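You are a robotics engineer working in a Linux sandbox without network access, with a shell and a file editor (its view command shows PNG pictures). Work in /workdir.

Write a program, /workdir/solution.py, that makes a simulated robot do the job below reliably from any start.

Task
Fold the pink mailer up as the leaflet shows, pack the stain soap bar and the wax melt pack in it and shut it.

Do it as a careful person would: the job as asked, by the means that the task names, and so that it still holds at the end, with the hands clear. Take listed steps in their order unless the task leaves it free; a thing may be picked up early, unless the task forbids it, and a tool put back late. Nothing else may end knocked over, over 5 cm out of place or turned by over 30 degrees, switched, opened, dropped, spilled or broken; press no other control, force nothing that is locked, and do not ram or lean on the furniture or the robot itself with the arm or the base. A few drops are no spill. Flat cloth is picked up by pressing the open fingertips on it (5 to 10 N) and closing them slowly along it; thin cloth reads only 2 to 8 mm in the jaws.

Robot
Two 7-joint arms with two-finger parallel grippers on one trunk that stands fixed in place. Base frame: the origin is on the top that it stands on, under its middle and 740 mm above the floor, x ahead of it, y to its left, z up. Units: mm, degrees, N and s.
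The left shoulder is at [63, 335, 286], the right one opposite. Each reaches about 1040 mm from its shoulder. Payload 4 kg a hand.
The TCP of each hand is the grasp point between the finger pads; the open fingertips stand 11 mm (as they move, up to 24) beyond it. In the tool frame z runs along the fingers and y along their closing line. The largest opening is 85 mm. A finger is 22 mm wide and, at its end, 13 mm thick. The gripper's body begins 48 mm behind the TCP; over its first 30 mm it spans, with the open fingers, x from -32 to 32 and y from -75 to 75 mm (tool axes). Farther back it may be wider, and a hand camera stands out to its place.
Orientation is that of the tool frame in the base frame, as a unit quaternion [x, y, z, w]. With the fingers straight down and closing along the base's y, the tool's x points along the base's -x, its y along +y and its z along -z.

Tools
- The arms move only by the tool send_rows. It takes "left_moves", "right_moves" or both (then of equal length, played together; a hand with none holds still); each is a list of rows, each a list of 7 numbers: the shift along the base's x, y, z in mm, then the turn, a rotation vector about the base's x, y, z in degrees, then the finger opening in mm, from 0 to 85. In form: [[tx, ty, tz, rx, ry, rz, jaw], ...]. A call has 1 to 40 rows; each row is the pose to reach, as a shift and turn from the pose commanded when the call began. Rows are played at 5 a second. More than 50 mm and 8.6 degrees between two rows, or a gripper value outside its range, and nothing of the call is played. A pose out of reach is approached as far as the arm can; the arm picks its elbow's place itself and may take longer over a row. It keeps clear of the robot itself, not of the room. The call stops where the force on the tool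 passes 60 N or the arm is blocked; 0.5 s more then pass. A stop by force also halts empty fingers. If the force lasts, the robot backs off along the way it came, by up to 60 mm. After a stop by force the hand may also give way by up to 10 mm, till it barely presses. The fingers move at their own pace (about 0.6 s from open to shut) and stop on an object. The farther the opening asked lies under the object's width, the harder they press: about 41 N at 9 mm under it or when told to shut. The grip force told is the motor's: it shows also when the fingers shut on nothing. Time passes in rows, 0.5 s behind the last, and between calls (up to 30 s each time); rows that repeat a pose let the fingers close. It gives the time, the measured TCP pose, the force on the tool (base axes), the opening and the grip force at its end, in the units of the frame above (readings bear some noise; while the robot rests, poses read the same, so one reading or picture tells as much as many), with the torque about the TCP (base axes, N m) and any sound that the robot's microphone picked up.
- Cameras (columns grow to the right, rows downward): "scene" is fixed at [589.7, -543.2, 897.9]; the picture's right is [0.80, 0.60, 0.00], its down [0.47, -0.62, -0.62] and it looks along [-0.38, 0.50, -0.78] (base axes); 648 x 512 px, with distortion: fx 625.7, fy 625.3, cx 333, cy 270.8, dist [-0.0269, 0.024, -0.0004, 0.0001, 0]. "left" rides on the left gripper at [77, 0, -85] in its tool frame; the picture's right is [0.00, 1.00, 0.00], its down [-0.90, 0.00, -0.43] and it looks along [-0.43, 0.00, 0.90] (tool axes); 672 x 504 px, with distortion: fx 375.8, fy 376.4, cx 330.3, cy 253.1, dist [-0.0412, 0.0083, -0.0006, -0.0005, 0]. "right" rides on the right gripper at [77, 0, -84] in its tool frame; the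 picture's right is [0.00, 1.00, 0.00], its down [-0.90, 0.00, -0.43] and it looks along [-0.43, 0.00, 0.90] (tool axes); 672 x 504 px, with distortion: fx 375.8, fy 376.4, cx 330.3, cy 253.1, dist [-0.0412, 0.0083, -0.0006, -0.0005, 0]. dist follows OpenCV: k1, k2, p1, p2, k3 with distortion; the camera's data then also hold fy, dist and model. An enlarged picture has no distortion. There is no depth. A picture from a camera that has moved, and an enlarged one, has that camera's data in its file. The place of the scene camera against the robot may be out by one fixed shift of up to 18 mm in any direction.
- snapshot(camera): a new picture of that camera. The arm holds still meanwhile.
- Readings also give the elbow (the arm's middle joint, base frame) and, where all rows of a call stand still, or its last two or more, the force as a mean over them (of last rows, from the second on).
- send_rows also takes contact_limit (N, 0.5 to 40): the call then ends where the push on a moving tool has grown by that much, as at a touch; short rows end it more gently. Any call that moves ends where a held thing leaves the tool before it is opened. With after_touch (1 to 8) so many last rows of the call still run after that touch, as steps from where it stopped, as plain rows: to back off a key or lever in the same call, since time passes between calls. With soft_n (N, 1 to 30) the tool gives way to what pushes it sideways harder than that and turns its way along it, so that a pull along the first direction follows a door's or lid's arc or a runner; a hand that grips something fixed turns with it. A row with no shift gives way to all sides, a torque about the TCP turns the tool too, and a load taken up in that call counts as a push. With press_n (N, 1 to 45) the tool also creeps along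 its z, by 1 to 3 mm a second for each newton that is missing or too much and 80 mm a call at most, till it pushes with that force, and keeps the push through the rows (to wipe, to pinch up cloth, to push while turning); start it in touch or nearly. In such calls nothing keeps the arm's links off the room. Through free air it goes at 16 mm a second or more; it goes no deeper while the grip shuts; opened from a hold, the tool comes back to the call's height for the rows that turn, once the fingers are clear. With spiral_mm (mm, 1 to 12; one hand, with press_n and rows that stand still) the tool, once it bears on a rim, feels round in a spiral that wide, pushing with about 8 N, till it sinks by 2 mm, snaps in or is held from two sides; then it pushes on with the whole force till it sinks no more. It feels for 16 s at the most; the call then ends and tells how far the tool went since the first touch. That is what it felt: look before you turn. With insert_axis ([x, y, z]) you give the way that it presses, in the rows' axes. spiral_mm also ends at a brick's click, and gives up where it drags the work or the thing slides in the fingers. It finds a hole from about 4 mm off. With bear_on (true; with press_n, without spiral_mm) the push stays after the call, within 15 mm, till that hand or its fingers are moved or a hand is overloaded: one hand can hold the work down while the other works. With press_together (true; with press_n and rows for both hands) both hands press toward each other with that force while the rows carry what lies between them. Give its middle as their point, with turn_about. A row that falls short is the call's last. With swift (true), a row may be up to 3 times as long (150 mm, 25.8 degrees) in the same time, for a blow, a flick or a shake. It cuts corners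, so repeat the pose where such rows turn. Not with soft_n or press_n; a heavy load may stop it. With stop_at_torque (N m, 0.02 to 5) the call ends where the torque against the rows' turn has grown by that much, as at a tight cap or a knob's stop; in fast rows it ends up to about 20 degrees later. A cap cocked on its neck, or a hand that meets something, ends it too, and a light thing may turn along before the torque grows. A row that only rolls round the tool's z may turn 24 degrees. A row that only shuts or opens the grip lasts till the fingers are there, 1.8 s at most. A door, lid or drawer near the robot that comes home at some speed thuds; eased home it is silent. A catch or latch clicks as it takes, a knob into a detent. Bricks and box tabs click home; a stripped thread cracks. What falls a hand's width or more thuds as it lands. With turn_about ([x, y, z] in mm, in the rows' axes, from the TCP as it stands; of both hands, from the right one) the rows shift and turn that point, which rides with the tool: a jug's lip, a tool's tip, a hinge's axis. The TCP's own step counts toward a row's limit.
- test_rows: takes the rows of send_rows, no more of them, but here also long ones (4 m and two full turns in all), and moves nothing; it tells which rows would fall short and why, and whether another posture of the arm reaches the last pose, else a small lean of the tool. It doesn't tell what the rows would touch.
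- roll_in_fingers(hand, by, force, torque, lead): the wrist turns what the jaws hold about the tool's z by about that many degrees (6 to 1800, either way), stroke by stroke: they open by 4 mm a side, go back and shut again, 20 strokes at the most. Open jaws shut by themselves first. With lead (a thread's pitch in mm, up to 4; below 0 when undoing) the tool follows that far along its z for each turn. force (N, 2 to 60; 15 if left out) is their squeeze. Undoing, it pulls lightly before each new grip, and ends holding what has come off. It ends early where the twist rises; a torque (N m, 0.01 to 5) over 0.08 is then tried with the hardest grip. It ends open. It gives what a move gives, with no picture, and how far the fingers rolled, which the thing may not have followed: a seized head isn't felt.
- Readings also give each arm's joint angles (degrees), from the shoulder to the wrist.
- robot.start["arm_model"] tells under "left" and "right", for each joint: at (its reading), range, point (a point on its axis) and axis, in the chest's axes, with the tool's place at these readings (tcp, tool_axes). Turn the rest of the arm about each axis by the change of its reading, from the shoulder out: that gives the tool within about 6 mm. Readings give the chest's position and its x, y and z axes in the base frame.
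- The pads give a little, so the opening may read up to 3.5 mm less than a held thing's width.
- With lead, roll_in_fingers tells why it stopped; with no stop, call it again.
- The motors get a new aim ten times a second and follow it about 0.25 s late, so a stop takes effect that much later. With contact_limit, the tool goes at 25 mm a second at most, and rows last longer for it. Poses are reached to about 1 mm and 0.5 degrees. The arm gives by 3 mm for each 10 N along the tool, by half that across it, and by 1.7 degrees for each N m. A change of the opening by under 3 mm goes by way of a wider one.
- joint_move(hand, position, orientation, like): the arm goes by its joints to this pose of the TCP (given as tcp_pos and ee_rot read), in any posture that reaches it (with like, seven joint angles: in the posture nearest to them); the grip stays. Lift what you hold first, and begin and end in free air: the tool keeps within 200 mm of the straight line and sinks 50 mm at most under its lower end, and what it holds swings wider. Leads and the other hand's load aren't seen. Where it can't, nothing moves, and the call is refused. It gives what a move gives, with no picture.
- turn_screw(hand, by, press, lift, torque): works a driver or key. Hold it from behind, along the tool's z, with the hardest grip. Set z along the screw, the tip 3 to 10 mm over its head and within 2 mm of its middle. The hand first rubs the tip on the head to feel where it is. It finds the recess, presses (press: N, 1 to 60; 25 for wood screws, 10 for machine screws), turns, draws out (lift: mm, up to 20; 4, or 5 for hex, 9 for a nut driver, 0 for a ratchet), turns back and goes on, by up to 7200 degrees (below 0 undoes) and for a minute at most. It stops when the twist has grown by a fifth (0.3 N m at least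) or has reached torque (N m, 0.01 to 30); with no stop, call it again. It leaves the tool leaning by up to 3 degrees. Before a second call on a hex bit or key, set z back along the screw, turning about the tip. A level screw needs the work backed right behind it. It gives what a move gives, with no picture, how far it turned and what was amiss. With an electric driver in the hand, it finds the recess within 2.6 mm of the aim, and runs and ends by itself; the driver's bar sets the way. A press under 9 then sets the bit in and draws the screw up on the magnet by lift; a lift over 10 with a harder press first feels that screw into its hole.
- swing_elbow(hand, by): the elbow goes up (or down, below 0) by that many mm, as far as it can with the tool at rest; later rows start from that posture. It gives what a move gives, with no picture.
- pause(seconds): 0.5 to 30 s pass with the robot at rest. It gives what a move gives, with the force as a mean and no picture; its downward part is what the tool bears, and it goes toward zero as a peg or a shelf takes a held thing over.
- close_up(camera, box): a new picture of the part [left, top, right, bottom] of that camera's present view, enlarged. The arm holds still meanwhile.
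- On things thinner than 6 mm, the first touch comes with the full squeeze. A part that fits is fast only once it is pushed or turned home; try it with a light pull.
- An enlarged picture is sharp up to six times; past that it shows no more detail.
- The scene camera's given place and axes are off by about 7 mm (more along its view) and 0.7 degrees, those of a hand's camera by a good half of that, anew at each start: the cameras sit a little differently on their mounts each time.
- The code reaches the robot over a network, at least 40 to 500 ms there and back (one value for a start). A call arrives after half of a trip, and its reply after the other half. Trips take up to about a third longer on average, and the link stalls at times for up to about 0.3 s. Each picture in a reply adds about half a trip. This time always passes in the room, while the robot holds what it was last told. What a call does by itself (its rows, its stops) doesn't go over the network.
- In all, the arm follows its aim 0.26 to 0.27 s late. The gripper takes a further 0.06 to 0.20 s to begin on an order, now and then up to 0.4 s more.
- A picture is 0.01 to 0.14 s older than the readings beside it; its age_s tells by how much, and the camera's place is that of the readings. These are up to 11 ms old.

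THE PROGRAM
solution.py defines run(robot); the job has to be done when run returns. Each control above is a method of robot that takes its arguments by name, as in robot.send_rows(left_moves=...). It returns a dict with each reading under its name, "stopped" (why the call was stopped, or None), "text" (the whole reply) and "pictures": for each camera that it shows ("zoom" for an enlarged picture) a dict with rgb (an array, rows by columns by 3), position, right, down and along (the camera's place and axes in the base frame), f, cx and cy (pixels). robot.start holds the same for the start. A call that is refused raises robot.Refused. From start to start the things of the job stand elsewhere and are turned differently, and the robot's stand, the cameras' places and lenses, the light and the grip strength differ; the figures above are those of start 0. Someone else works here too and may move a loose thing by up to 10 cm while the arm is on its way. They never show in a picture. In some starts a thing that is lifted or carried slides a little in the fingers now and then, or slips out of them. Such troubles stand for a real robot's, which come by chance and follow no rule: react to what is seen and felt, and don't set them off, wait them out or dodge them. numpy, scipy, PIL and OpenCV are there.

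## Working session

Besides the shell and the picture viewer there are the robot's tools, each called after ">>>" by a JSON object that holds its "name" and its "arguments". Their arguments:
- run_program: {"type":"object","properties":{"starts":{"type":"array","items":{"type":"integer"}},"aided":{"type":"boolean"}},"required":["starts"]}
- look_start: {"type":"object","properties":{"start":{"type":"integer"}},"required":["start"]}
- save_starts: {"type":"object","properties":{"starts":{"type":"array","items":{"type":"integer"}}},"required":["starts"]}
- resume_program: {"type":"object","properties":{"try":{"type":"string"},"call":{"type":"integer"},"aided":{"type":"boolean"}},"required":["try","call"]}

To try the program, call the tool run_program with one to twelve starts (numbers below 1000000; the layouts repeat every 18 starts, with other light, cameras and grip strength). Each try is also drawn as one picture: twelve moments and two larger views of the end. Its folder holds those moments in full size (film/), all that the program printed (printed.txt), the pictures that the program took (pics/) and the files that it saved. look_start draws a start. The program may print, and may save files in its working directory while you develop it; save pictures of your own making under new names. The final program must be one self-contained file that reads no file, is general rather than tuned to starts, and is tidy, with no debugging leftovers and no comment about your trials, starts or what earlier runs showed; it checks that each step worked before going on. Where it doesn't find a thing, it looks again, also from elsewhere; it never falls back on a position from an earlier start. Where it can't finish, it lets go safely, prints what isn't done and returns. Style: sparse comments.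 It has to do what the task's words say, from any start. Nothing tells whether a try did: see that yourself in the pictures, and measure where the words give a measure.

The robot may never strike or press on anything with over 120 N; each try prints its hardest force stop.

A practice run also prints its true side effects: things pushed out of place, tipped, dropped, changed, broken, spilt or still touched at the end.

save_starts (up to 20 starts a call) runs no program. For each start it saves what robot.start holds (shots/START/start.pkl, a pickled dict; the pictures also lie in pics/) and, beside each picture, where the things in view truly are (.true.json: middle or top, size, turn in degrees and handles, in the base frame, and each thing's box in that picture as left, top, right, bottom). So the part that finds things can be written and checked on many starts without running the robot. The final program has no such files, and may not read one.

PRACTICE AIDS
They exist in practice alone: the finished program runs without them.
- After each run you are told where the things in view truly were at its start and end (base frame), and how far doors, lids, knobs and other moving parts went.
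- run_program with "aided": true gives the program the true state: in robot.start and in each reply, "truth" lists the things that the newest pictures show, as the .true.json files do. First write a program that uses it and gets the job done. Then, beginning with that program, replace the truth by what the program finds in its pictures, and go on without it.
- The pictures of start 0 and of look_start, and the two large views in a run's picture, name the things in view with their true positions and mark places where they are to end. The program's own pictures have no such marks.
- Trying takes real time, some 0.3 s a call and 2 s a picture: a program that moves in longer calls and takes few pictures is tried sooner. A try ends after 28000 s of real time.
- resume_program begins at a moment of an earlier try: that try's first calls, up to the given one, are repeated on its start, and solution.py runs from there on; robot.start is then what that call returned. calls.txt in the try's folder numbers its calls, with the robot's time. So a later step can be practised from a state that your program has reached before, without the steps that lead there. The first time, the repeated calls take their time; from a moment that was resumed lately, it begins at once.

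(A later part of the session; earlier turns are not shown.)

```bash
cd /workdir; ls; cat b.sh; wc -l src/*; ls runs | tail -20
```

```text
__pycache__
b.sh
dev
last.sh
lg.sh
mk.sh
pics
rl.sh
runs
shots
solution.py
src
start0
#!/bin/bash
cd /workdir; for f in "$@"; do cat src/${f}_*.py; echo; echo; done > solution.py; python3 -m py_compile solution.py
  301 src/a_core.py
  261 src/d_fold.py
   82 src/w_dbg.py
  202 src/x_aided.py
   20 src/y_exp.py
  866 total
066_start0
066_start10
066_start4
066_start9
067_start4
068_start0
068_start10
068_start4
068_start9
069_start0
069_start10
069_start4
069_start9
070_start0
070_start10
070_start9
071_start9
072_start0
072_start10
072_start9
```

```bash
cd /workdir; cat src/a_core.py
```

```text
"""Folds the pink mailer, packs the soap bar and the wax melts in it and shuts it."""
import re
from itertools import product

import cv2
import numpy as np
from scipy import ndimage
from scipy.spatial import cKDTree
from scipy.spatial.transform import Rotation

HANDS = ("left", "right")
SIGN = {"left": 1, "right": -1}
SHOULDER = {h: np.array([62.0, 332.0 * SIGN[h], 286.0]) for h in HANDS}
UPPER_ARM, FOREARM, HAND = 420.8, 314.4, 309.5
NEAREST, FARTHEST = 245, 700
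UP = np.array([0.0, 0.0, 1.0])


class Failed(Exception):
    pass


def require(condition, otherwise):
    if not condition:
        raise Failed(otherwise)


# ---------------------------------------------------------------- geometry
# A pose is (position, rotation, opening).

def wrap(a):
    return (a + 180.0) % 360.0 - 180.0


def cos(a):
    return np.cos(np.radians(a))


def sin(a):
    return np.sin(np.radians(a))


def bearing(v):
    return np.degrees(np.arctan2(v[1], v[0]))


def turn(vector):
    return Rotation.from_rotvec(vector, degrees=True).as_matrix()


def turn_of(matrix):
    return Rotation.from_matrix(matrix).as_rotvec(degrees=True)


def rotz(a):
    return np.array([[cos(a), -sin(a), 0], [sin(a), cos(a), 0], [0, 0, 1]])


def tip_depth(jaw):
    """How far the fingertips stand beyond the TCP at this opening."""
    return 11 + 0.942 * (np.sqrt(57.15 ** 2 - (jaw / 2 - 5) ** 2) - 43.13)


def orient(heading, lean=(0, 0)):
    """A hand pointing down, its camera toward heading, its wrist leaning by lean (degrees along x and y)."""
    return turn([-lean[1], lean[0], 0]) @ rotz(heading) @ np.diag([1.0, -1.0, -1.0])


def heading_and_lean(R):
    up = -R[:, 2]
    lean = up[:2] * np.degrees(np.arccos(np.clip(up[2], -1, 1))) / max(np.hypot(*up[:2]), 1e-9)
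    return -bearing(orient(0, lean).T @ R[:, 0]), lean


def tip(x, y, z, heading=-90, lean=(0, 0), jaw=0, shift=(0, 0)):
    """The pose that puts the middle between the fingertips, or the spot shift away from it, at this point."""
    spot = turn([-lean[1], lean[0], 0]) @ [*shift, -tip_depth(jaw)]
    return np.array([x, y, z]) - spot, orient(heading, lean), jaw


def raised(pose, by):
    return pose[0] + by * UP, pose[1], pose[2]


def opened(pose, jaw):
    return pose[0], pose[1], jaw


def swung(pose, point, vector):
    R = turn(vector)
    return point + R @ (pose[0] - point), R @ pose[1], pose[2]


class Frame:
    """A place on the table. For the mailer u runs along its floor and v toward its lid."""

    def __init__(self, x, y, yaw):
        self.origin, self.yaw, self.axes = np.array([x, y, 0.0]), yaw, rotz(yaw)

    def world(self, points):
        return np.asarray(points, float) @ self.axes.T + self.origin

    def local(self, points):
        return (np.asarray(points, float) - self.origin) @ self.axes

    def place(self, pose, side=1):
        """A pose given in this frame, in the base frame; side -1 mirrors it from +u to -u."""
        mirror = np.diag([side, 1.0, 1.0])
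        return self.world(mirror @ pose[0]), self.axes @ mirror @ pose[1] @ np.diag([1.0, side, 1.0]), pose[2]

    def seen_from(self, pose, side=1):
        mirror = np.diag([side, 1.0, 1.0])
        return mirror @ self.local(pose[0]), mirror @ self.axes.T @ pose[1] @ np.diag([1.0, side, 1.0]), pose[2]


def wrist(hand, pose):
    return pose[0] - HAND * pose[1][:, 2] - SHOULDER[hand]


def posture(hand, pose):
    """The joint angles of this pose with the elbow straight up."""
    def corner(a, b, c):
        return np.degrees(np.arccos(np.clip((a * a + b * b - c * c) / (2 * a * b), -1, 1)))

    w, s = wrist(hand, pose), SIGN[hand]
    d = np.linalg.norm(w)
    q2, q4 = 90 - bearing([np.hypot(*w[:2]), w[2]]) - corner(UPPER_ARM, d, FOREARM), 180 - corner(UPPER_ARM, FOREARM, d)
    M = (rotz(bearing(w)) @ turn([0, q2 + q4, 0])).T @ pose[1]
    way = 1 if M[0, 2] >= 0 else -1
    q5, q6 = bearing(way * M[:, 2]), way * np.degrees(np.arccos(np.clip(M[2, 2], -1, 1)))
    q7 = bearing(-(rotz(q5) @ turn([0, q6, 0])).T @ M[:, 0])
    return np.array([-s * bearing(w), q2, 0, q4, s * q5, q6, s * q7])


def hand_balls(pose):
    """Centres and radii of balls that cover a hand."""
    p, R, jaw = pose
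    depth = tip_depth(jaw)
    balls = np.array([(0, s * y, z, r) for s in (1, -1)
                      for y, z, r in ((jaw / 2 + 6, depth - 10, 12), (jaw / 2 + 12, depth - 40, 20), (52, -62, 26))]
                     + [(0, 0, -85, 48), (77, 0, -87, 28), (63, 25, -137, 28), (63, -25, -137, 28)]
                     + [(0, 0, z, 48) for z in (-140, -195, -250, -310)])
    return p + balls[:, :3] @ R.T, balls[:, 3]


# ---------------------------------------------------------------- moving

class Arms:
    """Moves of the two hands through poses in the base frame."""

    def __init__(self, robot):
        self.robot, self.state = robot, robot.start
        self.aim = {h: opened(self.pose(h), float(round(self.pose(h)[2]))) for h in HANDS}
        self.heard = ""

    def call(self, name, **args):
        reply = getattr(self.robot, name)(**args)
        if "left_tcp_pos" in reply:
            self.state = reply
        self.heard += " ".join(re.findall(r"heard:.*", reply["text"]))
        return reply

    def pose(self, hand):
        R = Rotation.from_quat(self.state[hand + "_ee_rot"]).as_matrix()
        return np.array(self.state[hand + "_tcp_pos"], float), R, float(np.clip(self.state[hand + "_grip_width"], 0, 85))

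    def force(self, hand):
        return np.array(self.state.get(hand + "_mean force", self.state[hand + "_wrist_force"]), float)

    def rows(self, paths, step, rest=0):
        rows = {}
        for hand, poses in paths.items():
            rows[hand], (p0, R0, _) = [], self.aim[hand]
            for p1, R1, jaw in poses:
                twist = turn_of(R1 @ R0.T)
                n = int(np.ceil(max(np.linalg.norm(p1 - p0) / step, np.linalg.norm(twist) / 8.4, 1) - 1e-6))
                rows[hand] += [(p0 + (p1 - p0) * k / n, turn(twist * k / n) @ R0, jaw) for k in range(1, n + 1)]
                p0, R0 = p1, R1
        count = max(map(len, rows.values())) + rest
        return {h: r + r[-1:] * (count - len(r)) for h, r in rows.items()}

    def relative(self, hand, rows):
        p0, R0, _ = self.aim[hand]
        return [[*map(float, p - p0), *map(float, turn_of(R @ R0.T)), float(jaw)] for p, R, jaw in rows]

    def go(self, paths, step=25.0, rest=0, carrying=False, **options):
        """Plays the paths (hand: poses); gives why they were cut short, or None."""
        rows, restarts = self.rows(paths, step, rest), 0
        while any(rows.values()):
            reply = self.call("send_rows", **{h + "_moves": self.relative(h, r[:40]) for h, r in rows.items()}, **options)
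            short = [float(x) for pair in re.findall(r"short by ([\d.]+) mm and ([\d.]+) deg", reply["text"]) for x in pair]
            trouble = reply["stopped"] or ("out of reach" if max(short, default=0) > 5 else None)
            for h, r in rows.items():
                unsure = trouble or "press_n" in options or h + " hand out of reach" in reply["text"]
                self.aim[h] = opened(self.pose(h), r[:40][-1][2]) if unsure else r[:40][-1]
            if reply["stopped"]:
                self.aim = {h: opened(self.pose(h), self.aim[h][2]) for h in HANDS}
            row = re.search(r"stopped in row (\d+)", reply["text"])
            if not trouble:
                rows = self.rows({h: r[40:] for h, r in rows.items()}, step + 1)
            elif row and "left the tool" in reply["text"] and not carrying and restarts < 6:
                # Card that springs away from a finger is reported as a lost hold.
                rows, restarts = self.rows({h: r[int(row[1]) - 1:] for h, r in rows.items()}, step + 1), restarts + 1
            else:
                return trouble
        return None

    def route(self, hand, goal, height):
        """Up to this height, across with the wrist rolling the way its range allows, and down."""
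        start = self.aim[hand]
        (a0, lean0), (a1, lean1) = heading_and_lean(start[1]), heading_and_lean(goal[1])
        q = self.state[hand + "_joint angles"]
        expected = bearing(wrist(hand, start)) - SIGN[hand] * (q[6] + q[4] * cos(q[5]))
        a0 = expected + wrap(a0 - expected)
        outward = bearing(wrist(hand, goal))
        a1 = outward + wrap(a1 - outward)
        top0, top1 = (p + max(0, height - p[2]) * UP for p in (start[0], goal[0]))
        n = int(np.ceil(max(np.linalg.norm(top1 - top0) / 45, (abs(a1 - a0) + np.linalg.norm(lean1 - lean0)) / 8.2, 1)))
        path = [(top0, *start[1:])]
        for t in np.linspace(0, 1, n + 1)[1:]:
            p, R = top0 + (top1 - top0) * t, orient(a0 + (a1 - a0) * t, lean0 + (lean1 - lean0) * t)
            w = wrist(hand, (p, R))
            needed = np.sqrt(max(NEAREST ** 2 - w[2] ** 2, 0))
            path.append((p + w * [1, 1, 0] * max(needed / np.hypot(*w[:2]) - 1, 0), R, goal[2]))
        return path + [goal]

    def travel(self, goals, height, **options):
        for _ in range(2):
            trouble = self.go({h: self.route(h, goal, height) for h, goal in goals.items()}, step=46, **options)
            if trouble != "out of reach":
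                break
        require(not trouble, f"a hand did not get to its place ({trouble})")

    def untwist(self, hand):
        """Brings an arm whose wrist has flipped or whose elbow has swung aside back to its usual posture."""
        q = self.state[hand + "_joint angles"]
        if abs(q[4]) > 100 or abs(q[2]) > 75:
            home = tip(340, 350 * SIGN[hand], 340, 0, jaw=self.aim[hand][2])
            self.go({hand: [raised(self.aim[hand], max(0, 300 - self.aim[hand][0][2]))]}, step=46)
            try:
                self.call("joint_move", hand=hand, position=home[0].tolist(), like=posture(hand, home).tolist(),
                          orientation=Rotation.from_matrix(home[1]).as_quat().tolist())
            except self.robot.Refused:
                return
            self.aim[hand] = opened(self.pose(hand), home[2])


class Hand:
    """One hand at the mailer. Its poses are in the mailer's frame, with u counted toward the hand's own side."""

    def __init__(self, name, arms, mailer):
        self.name, self.side, self.arms, self.mailer = name, SIGN[name], arms, mailer
        self.other, self.strain = None, np.zeros(3)

    def world(self, pose):
        return self.mailer.frame.place(pose, self.side)

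    @property
    def aim(self):
        return self.mailer.frame.seen_from(self.arms.aim[self.name], self.side)

    @property
    def pose(self):
        return self.mailer.frame.seen_from(self.arms.pose(self.name), self.side)

    @property
    def force(self):
        return self.arms.force(self.name) @ self.mailer.frame.axes * [self.side, 1, 1]

    def move(self, *poses, **options):
        trouble = self.arms.go({self.name: [self.world(p) for p in poses]}, **options)
        require(not trouble, f"the {self.name} hand was stopped ({trouble})")

    def travel(self, pose, height, **options):
        self.arms.travel({self.name: self.world(pose)}, height, **options)

    def grip(self, jaw):
        self.move(opened(self.aim, jaw), rest=1)

    def pinches(self):
        return 1.5 < self.pose[2] < 7

    def bear(self, pose, force, height=100, pull=(0, 0)):
        """Comes down on the card at this pose and keeps pressing, and pulling along it by that many newtons."""
        press = dict(rest=2, press_n=force, bear_on=True, insert_axis=[0, 0, -1])
        self.travel(raised(pose, 12), height)
        self.move(raised(pose, -force / 4), step=7, rest=1)
        require(self.force[2] > 5, f"the {self.name} hand missed what it was to hold down")
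        self.move(self.aim, **press)
        missing = np.array(pull) + self.force[:2]
        if np.linalg.norm(missing) > 3:
            p, R, jaw = self.aim
            self.strain = np.array([*np.clip(0.75 * missing, -8, 8), 0])
            self.move((p + self.strain, R, jaw), step=3, **press)

    def lift(self, by=30):
        """Ends a hold and takes the hand's aim from where it then rests."""
        p, R, jaw = self.aim
        slack, self.strain = (p - self.strain, R, jaw), np.zeros(3)
        self.move(slack, raised(slack, 12), raised(slack, 14 + by), step=20, rest=1)
        self.arms.aim[self.name] = opened(self.arms.pose(self.name), jaw)
```

```bash
cd /workdir; cat src/d_fold.py
```

```text
# ---------------------------------------------------------------- folding

LID_HINGE = np.array([0, 60, 63.5])
FLAP_HINGE = LID_HINGE + 115 * UP
LOOKOUT = tip(190, -25, 120, -90, (8, -10))
STRIP_HOLD = tip(182, 0, 3, -90, (8, -6))
FLOOR_HOLD = tip(45, -2, 3, -90, (12, -8))
BACK_HOLD = tip(55, 95, 3, 100, (12, 22))


def table_poses(rows):
    return [tip(u, v, z, heading, lean) for u, v, z, heading, *lean in rows]


def bend_up(hand, at, length, past, height, pushes):
    """Lifts a flat flap by its edge and bends it past upright. at(d, z) puts the finger's face d out from its crease."""
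    def arc(*steps):
        return [at((length - overlap * share) * cos(a), (length - overlap * share) * sin(a)) for a, share in steps]

    outward = at(1, 0)[0] - at(0, 0)[0]
    for wanted in pushes:
        hand.travel(raised(at(length + 9, 0), 14), height)
        hand.move(at(length + 9, -3), at(length - 6, -3), step=6, rest=2)
        give, push = (hand.pose[0] - hand.aim[0]) @ outward, hand.force @ outward
        require(push > 2.5 and give < 14, "the finger did not meet the edge of the card")
        length += give - 6
        overlap = np.clip(wanted * give / push, 4, 17)
        hand.move(at(length - 0.7 * overlap, -3), *arc((0, 0.7), (3, 0.75), (8, 0.88), (14, 1), (22, 1)), step=6, rest=1)
        if hand.force @ outward > 2.5:
            break
        height = 30
    else:
        raise Failed("the finger slid off the edge of the card")
    hand.move(*arc((32, 0.95), (44, 0.8), (56, 0.55)), step=14)
    hand.move(at(length - 10, length), at(length + 6, length), at(length + 6, 2))
    stroke = ((length - 8, 2), (length - 14, 10), (38, 24), (28, 34), (18, 31), (4, 28), (-past, 26))
    hand.move(*[at(d, z) for d, z in stroke], step=10, rest=1)
    hand.move(at(47, 40), at(47, 90))


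def pinch_wall(hand, at, height):
    """Shuts the fingers on a half raised wall so that it comes upright. at(d, z, jaw) puts them d out from its crease."""
    hand.travel(at(14, 12, 70), height)
    hand.move(*[at(jaw / 5, 6 + jaw / 12, jaw) for jaw in (58, 46, 34, 22, 12, 6, 0)], rest=2)
    require(hand.pinches(), "a raised wall was not caught")


def front_edge(u, heading):
    return lambda d, z: tip(u, -59 - d, z, heading, shift=(0, 11))


def front_pinch(heading):
    return lambda d, z, jaw: tip(30, -59 - d, z + 4, heading, jaw=jaw)


def tilt_floor(hand):
    """Creases the back wall: the other hand pins it while the floor is swung up by the pinched front wall."""
    grip = hand.aim
    crease = np.array([0, -59, 1.5])

    def at(a):
        r = np.interp(a, [80, 93], [118, 113])
        pose = swung(grip, crease, [-np.interp(a, [95, 150], [0, 32]), 0, 0])
        return pose[0] + [0, 118 - r * cos(a), r * sin(a)], *pose[1:]

    hand.other.bear(BACK_HOLD, 22, 120)
    hand.move(*map(at, [*range(8, 81, 8), 87, 93]))
    hand.other.lift(40)
    hand.other.travel(tip(270, 70, 150, -120, (5, -8)), 60)
    hand.move(*map(at, [*range(100, 141, 5), 133, 126, 118, 110, 102, 94, 86, *range(78, 0, -8), 0]))


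def overbend_back(hand, angle):
    """Pushes the standing lid forward and the back wall far over, so that it rests upright."""
    def at(u, v, z, lean=0):
        return tip(u, v, z, -90, (0, lean))

    edge = 59 + 234 * cos(angle), 234 * sin(angle)
    hand.travel(at(65, edge[0] + 30, edge[1] + 25), 270)
    hand.move(at(65, edge[0] + 30, edge[1] - 22))
    hand.move(*[at(a, 70 + 234 * cos(b), 234 * sin(b) - 28) for a, b in np.linspace((65, angle), (40, 92), 5)],
              at(20, -15, 180, 18), at(20, -15, 110, 20), step=15)
    hand.move(at(20, 12, 45, 20), step=15)
    hand.move(at(20, 16, 31, 20), step=8, rest=1)
    hand.move(at(20, 12, 45, 20), at(20, -15, 110, 20), at(20, 0, 180, 18), at(20, 70, 200, 10), at(40, 100, 225), at(40, 100, 260))


def overbend_front(hand):
    at = front_edge(-20, -90)
    hand.travel(at(60, 20), 280)
    hand.move(at(48, 22), at(29, 38), at(3, 46), *[at(50 * cos(a), 3 + 50 * sin(a)) for a in (105, 120, 135, 150, 160)], step=12, rest=1)
    hand.move(*[at(50 * cos(a), 3 + 50 * sin(a)) for a in (135, 110, 85)], at(16, 90))


def fold_ears(hand):
    hand.travel(tip(200, -20, 90, 0, (30, -24)), 90)
    hand.move(*table_poses([(185, 60, 50, 0, 34, -24), (168, 95, 16, 0, 35, -24), (148, 92, 16, 0, 35, -24)]))
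    hand.move(*table_poses([(148, 52, 15, -15, 30, -22), (130, 33, 15, -65, 27, -22), (109, 20, 15, -90, 24, -21),
                            (89, 17, 14, -90, 10, -21), (76, 20, 13, -90, 2, -22)]), step=12, rest=1)
    hand.move(tip(66, -8, 14, -90, (2, -16)), step=7)
    hand.move(*table_poses([(66, -12, 85, -90, 2, -16), (150, -100, 85, -90, 10, -24), (142, -92, 14, -90, 12, -26)]))
    hand.move(*table_poses([(140, -60, 14, -90, 20, -24), (130, -36, 14, -90, 25, -17), (110, -20, 14, -95, 24, -10),
                            (90, -17, 13, -115, 14, -4), (75, -22, 13, -130, 5, 4)]), step=12, rest=1)
    hand.move(tip(68, 6, 14, -110, (4, -12)), step=7)
    hand.move(*table_poses([(68, -8, 85, -90, 4, -16), (150, -30, 90, -90, 10, -10)]))


def flatten_ears(hand):
    """Presses both ears against their walls, so that they rest square."""
    sweep = ((146, 25), (108, 25), (85, 22), (68, 26), (56, 35), (52, 44.5))
    hand.travel(tip(146, 25, 32, -90, (8, -24)), 100)
    for way, lean in ((1, -24), (-1, 0)):
        path = [tip(u, way * v, 32, -90, (8, lean)) for u, v in sweep]
        hand.move(*path, step=10, rest=1)
        hand.move(*path[-2::-1], step=16)
    hand.move(tip(170, -20, 90))


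def clamp_walls(hand):
    """Presses on both ears and draws them together, which holds the front and the back wall upright."""
    def at(z, jaw, v=0):
        return tip(105, v, z, 0, (10, 0), jaw)

    hand.travel(at(95, 85, -20), 95)
    hand.move(at(84, 85))
    hand.move(at(72, 85), *[at(z, jaw) for z, jaw in zip(np.linspace(69, 53, 9), range(80, 35, -5))], step=5, rest=1)


def side_arc(radius, rise, angles):
    return [tip(98 + radius * cos(a), 0, rise + radius * sin(a)) for a in angles]


def crease_side(hand):
    """Breaks the three creases of a side one by one; it ends half raised in the fingers."""
    bend_up(hand, lambda d, z: tip(168 + d, 0, z, 0, (0, -3), shift=(-11, 0)), 60, 6, 100, (13, 16))
    pinch_wall(hand, lambda d, z, jaw: tip(168 + d, 0, z, jaw=jaw), 80)
    hand.move(*side_arc(70, 6, (10, 20, 30, 45, 60, 75, 90)), step=10)
    hand.grip(10)
    hand.move(tip(98, 0, 65, jaw=10), step=5)
    hand.grip(0)
    hand.move(*side_arc(63.5, 2, (80, 70, 60, 45, 30, 20, 10, 4)), step=8)
    hand.move(tip(160, 0, 6, lean=(-14, 0)), tip(158, 0, 6, lean=(-28, 0)), step=3, rest=2)
    hand.move(tip(162, 0, 6, lean=(-14, 0)), tip(162, 0, 7), step=5)
    require(hand.pinches(), "a side slid out of the fingers")
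    hand.move(*side_arc(64, 2, (12, 20, 35, 48, 56)), step=8)


def free_side(hand):
    hand.move(*side_arc(66, 3, (68, 80, 90)), step=8)
    hand.move(tip(98, 0, 70, jaw=25), rest=1)
    hand.move(tip(104, 0, 100, jaw=35), tip(110, 0, 145, jaw=35), tip(215, 0, 135, -90, (20, -5), 55))


def roll_side(hand):
    """Rolls a creased side over the ears between the open fingers and draws its tabs into their slots."""
    def outer_finger(u, z, jaw, lean=0):
        return tip(u, 0, z, -90, (lean, -lean / 4), jaw, (jaw / 2, 0))

    hand.move(outer_finger(240, 120, 55, 20), outer_finger(235, 44, 55, 35))
    hand.move(*[outer_finger(u, z, 55, 35) for u, z in ((170, 42), (137, 42), (124, 49), (111, 54), (101, 55))], step=12)
    hand.move(*[outer_finger(100.5, *row) for row in ((55, 50, 20), (55, 48, 10), (52, 46), (42, 42), (30, 37), (20, 35), (17, 33))], step=6)
    hand.move(tip(88, 0, 17, jaw=24), tip(91, 0, 17, jaw=12), tip(94, 0, 17), step=2, rest=3)
    hand.arms.heard = ""
    for z, jaw in ((7, 0), (2, 0), (2, 5)):
        if "click" not in hand.arms.heard and (jaw or hand.force[2] < 34):
            hand.move(opened(tip(94, 0, z), jaw), step=3, rest=2)
    hand.move(tip(94, 0, 8, jaw=26), rest=1)
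    hand.move(tip(94, 0, 85, jaw=26))
    return "click" in hand.arms.heard


def wall_top(v, z=70):
    return tip(95, v, z, -90, (6, -25))


def seat_side(hand):
    hand.bear(wall_top(0, 68), 32, 85)


def wing_grip(wing, jaw=0, back=0):
    pose = tip(122, 60, 141 + back, 0, (15, 0))
    return opened(swung(swung(pose, np.array([87.5, 60, 0]), [0, 0, -wing]), LID_HINGE, [4, 0, 0]), jaw)


def fold_wing(hand):
    hand.travel(wing_grip(0, 50, 35), 200)
    hand.move(wing_grip(0, 50))
    hand.grip(0)
    require(hand.pinches(), "a wing of the lid was not caught")
    hand.move(*map(wing_grip, range(8, 105, 8)), rest=1)
    hand.move(*map(wing_grip, range(96, 63, -8)))
    hand.grip(24)
    hand.move(wing_grip(64, 24, 45))


def flap_grip(lid, flap, jaw=0, back=0):
    pose = tip(45, 60, 208 + back, 0, (15, 0))
    return opened(swung(swung(pose, FLAP_HINGE, [flap, 0, 0]), LID_HINGE, [lid, 0, 0]), jaw)


def fold_flap(hand):
    hand.travel(flap_grip(4, 0, 70, 45), 250)
    hand.move(flap_grip(4, 0, 70))
    hand.grip(0)
    require(hand.pinches(), "the tuck flap was not caught")
    hand.move(*[flap_grip(4 - 29 * t, 95 * t) for t in np.linspace(0, 1, 10)[1:]], rest=1)
    hand.move(*[flap_grip(-25 + 52 * t, 95 - 48 * t) for t in np.linspace(0, 1, 7)[1:]], rest=1)
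    hand.grip(30)
    hand.move(flap_grip(22, 44, 30, 45))
    hand.travel(tip(220, 0, 200, -125, (30, -8)), 200)


def corner_hold(lid, u, along, back=0):
    """Open fingers across the crease between lid and wing."""
    return swung(tip(u, 56 + back, 63.5 + along, -125, (40, 0), 50), LID_HINGE, [lid, 0, 0])


def ridge_hold(lid, flap, back=0):
    """Open fingers across the crease between lid and tuck flap."""
    half, reach = 90 - flap / 2, 42 - (flap - 56) * 0.177
    jaw, depth = 2 * (reach * sin(half) + 1.5 * cos(half)), reach * cos(half) - 1.5 * sin(half) + 1
    pose = tip(12 + back * 0.4, 60, 179.5 - depth + back, 0, (22, 0), jaw)
    return swung(swung(pose, FLAP_HINGE, [-half, 0, 0]), LID_HINGE, [lid, 0, 0])


def together(hands, poses, **options):
    trouble = hands[0].arms.go({hand.name: [hand.world(p) for p in poses] for hand in hands}, **options)
    require(not trouble, f"the hands were stopped ({trouble})")


def tuck_wings(hands):
    """Both hands press the wings in and tip the lid till the wings are between the side walls."""
    hands[0].arms.travel({hand.name: hand.world(corner_hold(12, 170, 90, 15)) for hand in hands}, 140)
    together(hands, [corner_hold(12, 115, 86, 16)])
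    together(hands, [corner_hold(11, 92, 86, 8), corner_hold(11, 72, 85, 2)]
             + [corner_hold(lid, 71, 87 - lid / 10) for lid in (16, 22, 28, 34, 39, 44, 49, 54)] + [corner_hold(54, 86, 80)], step=8)


def tuck_flap(hand):
    """This hand curls the flap in behind the front wall; the other backs the box up and then presses the lid down."""
    def on_lid(v, z):
        return tip(58, v, z, 90, (10, 5))

    def behind(u, v, z):
        return tip(u, v, z, 90, (0, 8), 85)

    other = hand.other
    hand.move(corner_hold(54, 100, 82, 22), corner_hold(54, 140, 86, 50))
    hand.travel(ridge_hold(50, 56, 35), 200)
    hand.move(ridge_hold(50, 56), step=8)
    other.move(corner_hold(54, 100, 82, 22), corner_hold(54, 160, 86, 60))
    other.travel(tip(200, 0, 170, 110, jaw=85), 170)
    other.move(tip(110, 85, 130, 100, (0, 5), 85), behind(40, 85, 110), behind(22, 85, 46), behind(20, 73, 44))
    for angles in ((62, 70, 78, 86), (94, 102, 110, 118)):
        hand.move(*[ridge_hold(50, flap) for flap in angles], rest=2)
    hand.move(*[ridge_hold(lid, 118) for lid in (52, 55, 58, 61, 64, 66)], rest=1)
    other.move(behind(22, 80, 105), on_lid(50, 112), on_lid(10, 112), rest=1)
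    other.move(on_lid(10, 90), step=6)
    hand.move(opened(ridge_hold(66, 118, 10), 45), opened(ridge_hold(66, 118, 70), 45), tip(200, -60, 150, 0, (10, -10)))
    other.move(on_lid(6, 75), on_lid(5, 60), step=4, rest=2)
    other.lift(60)
```

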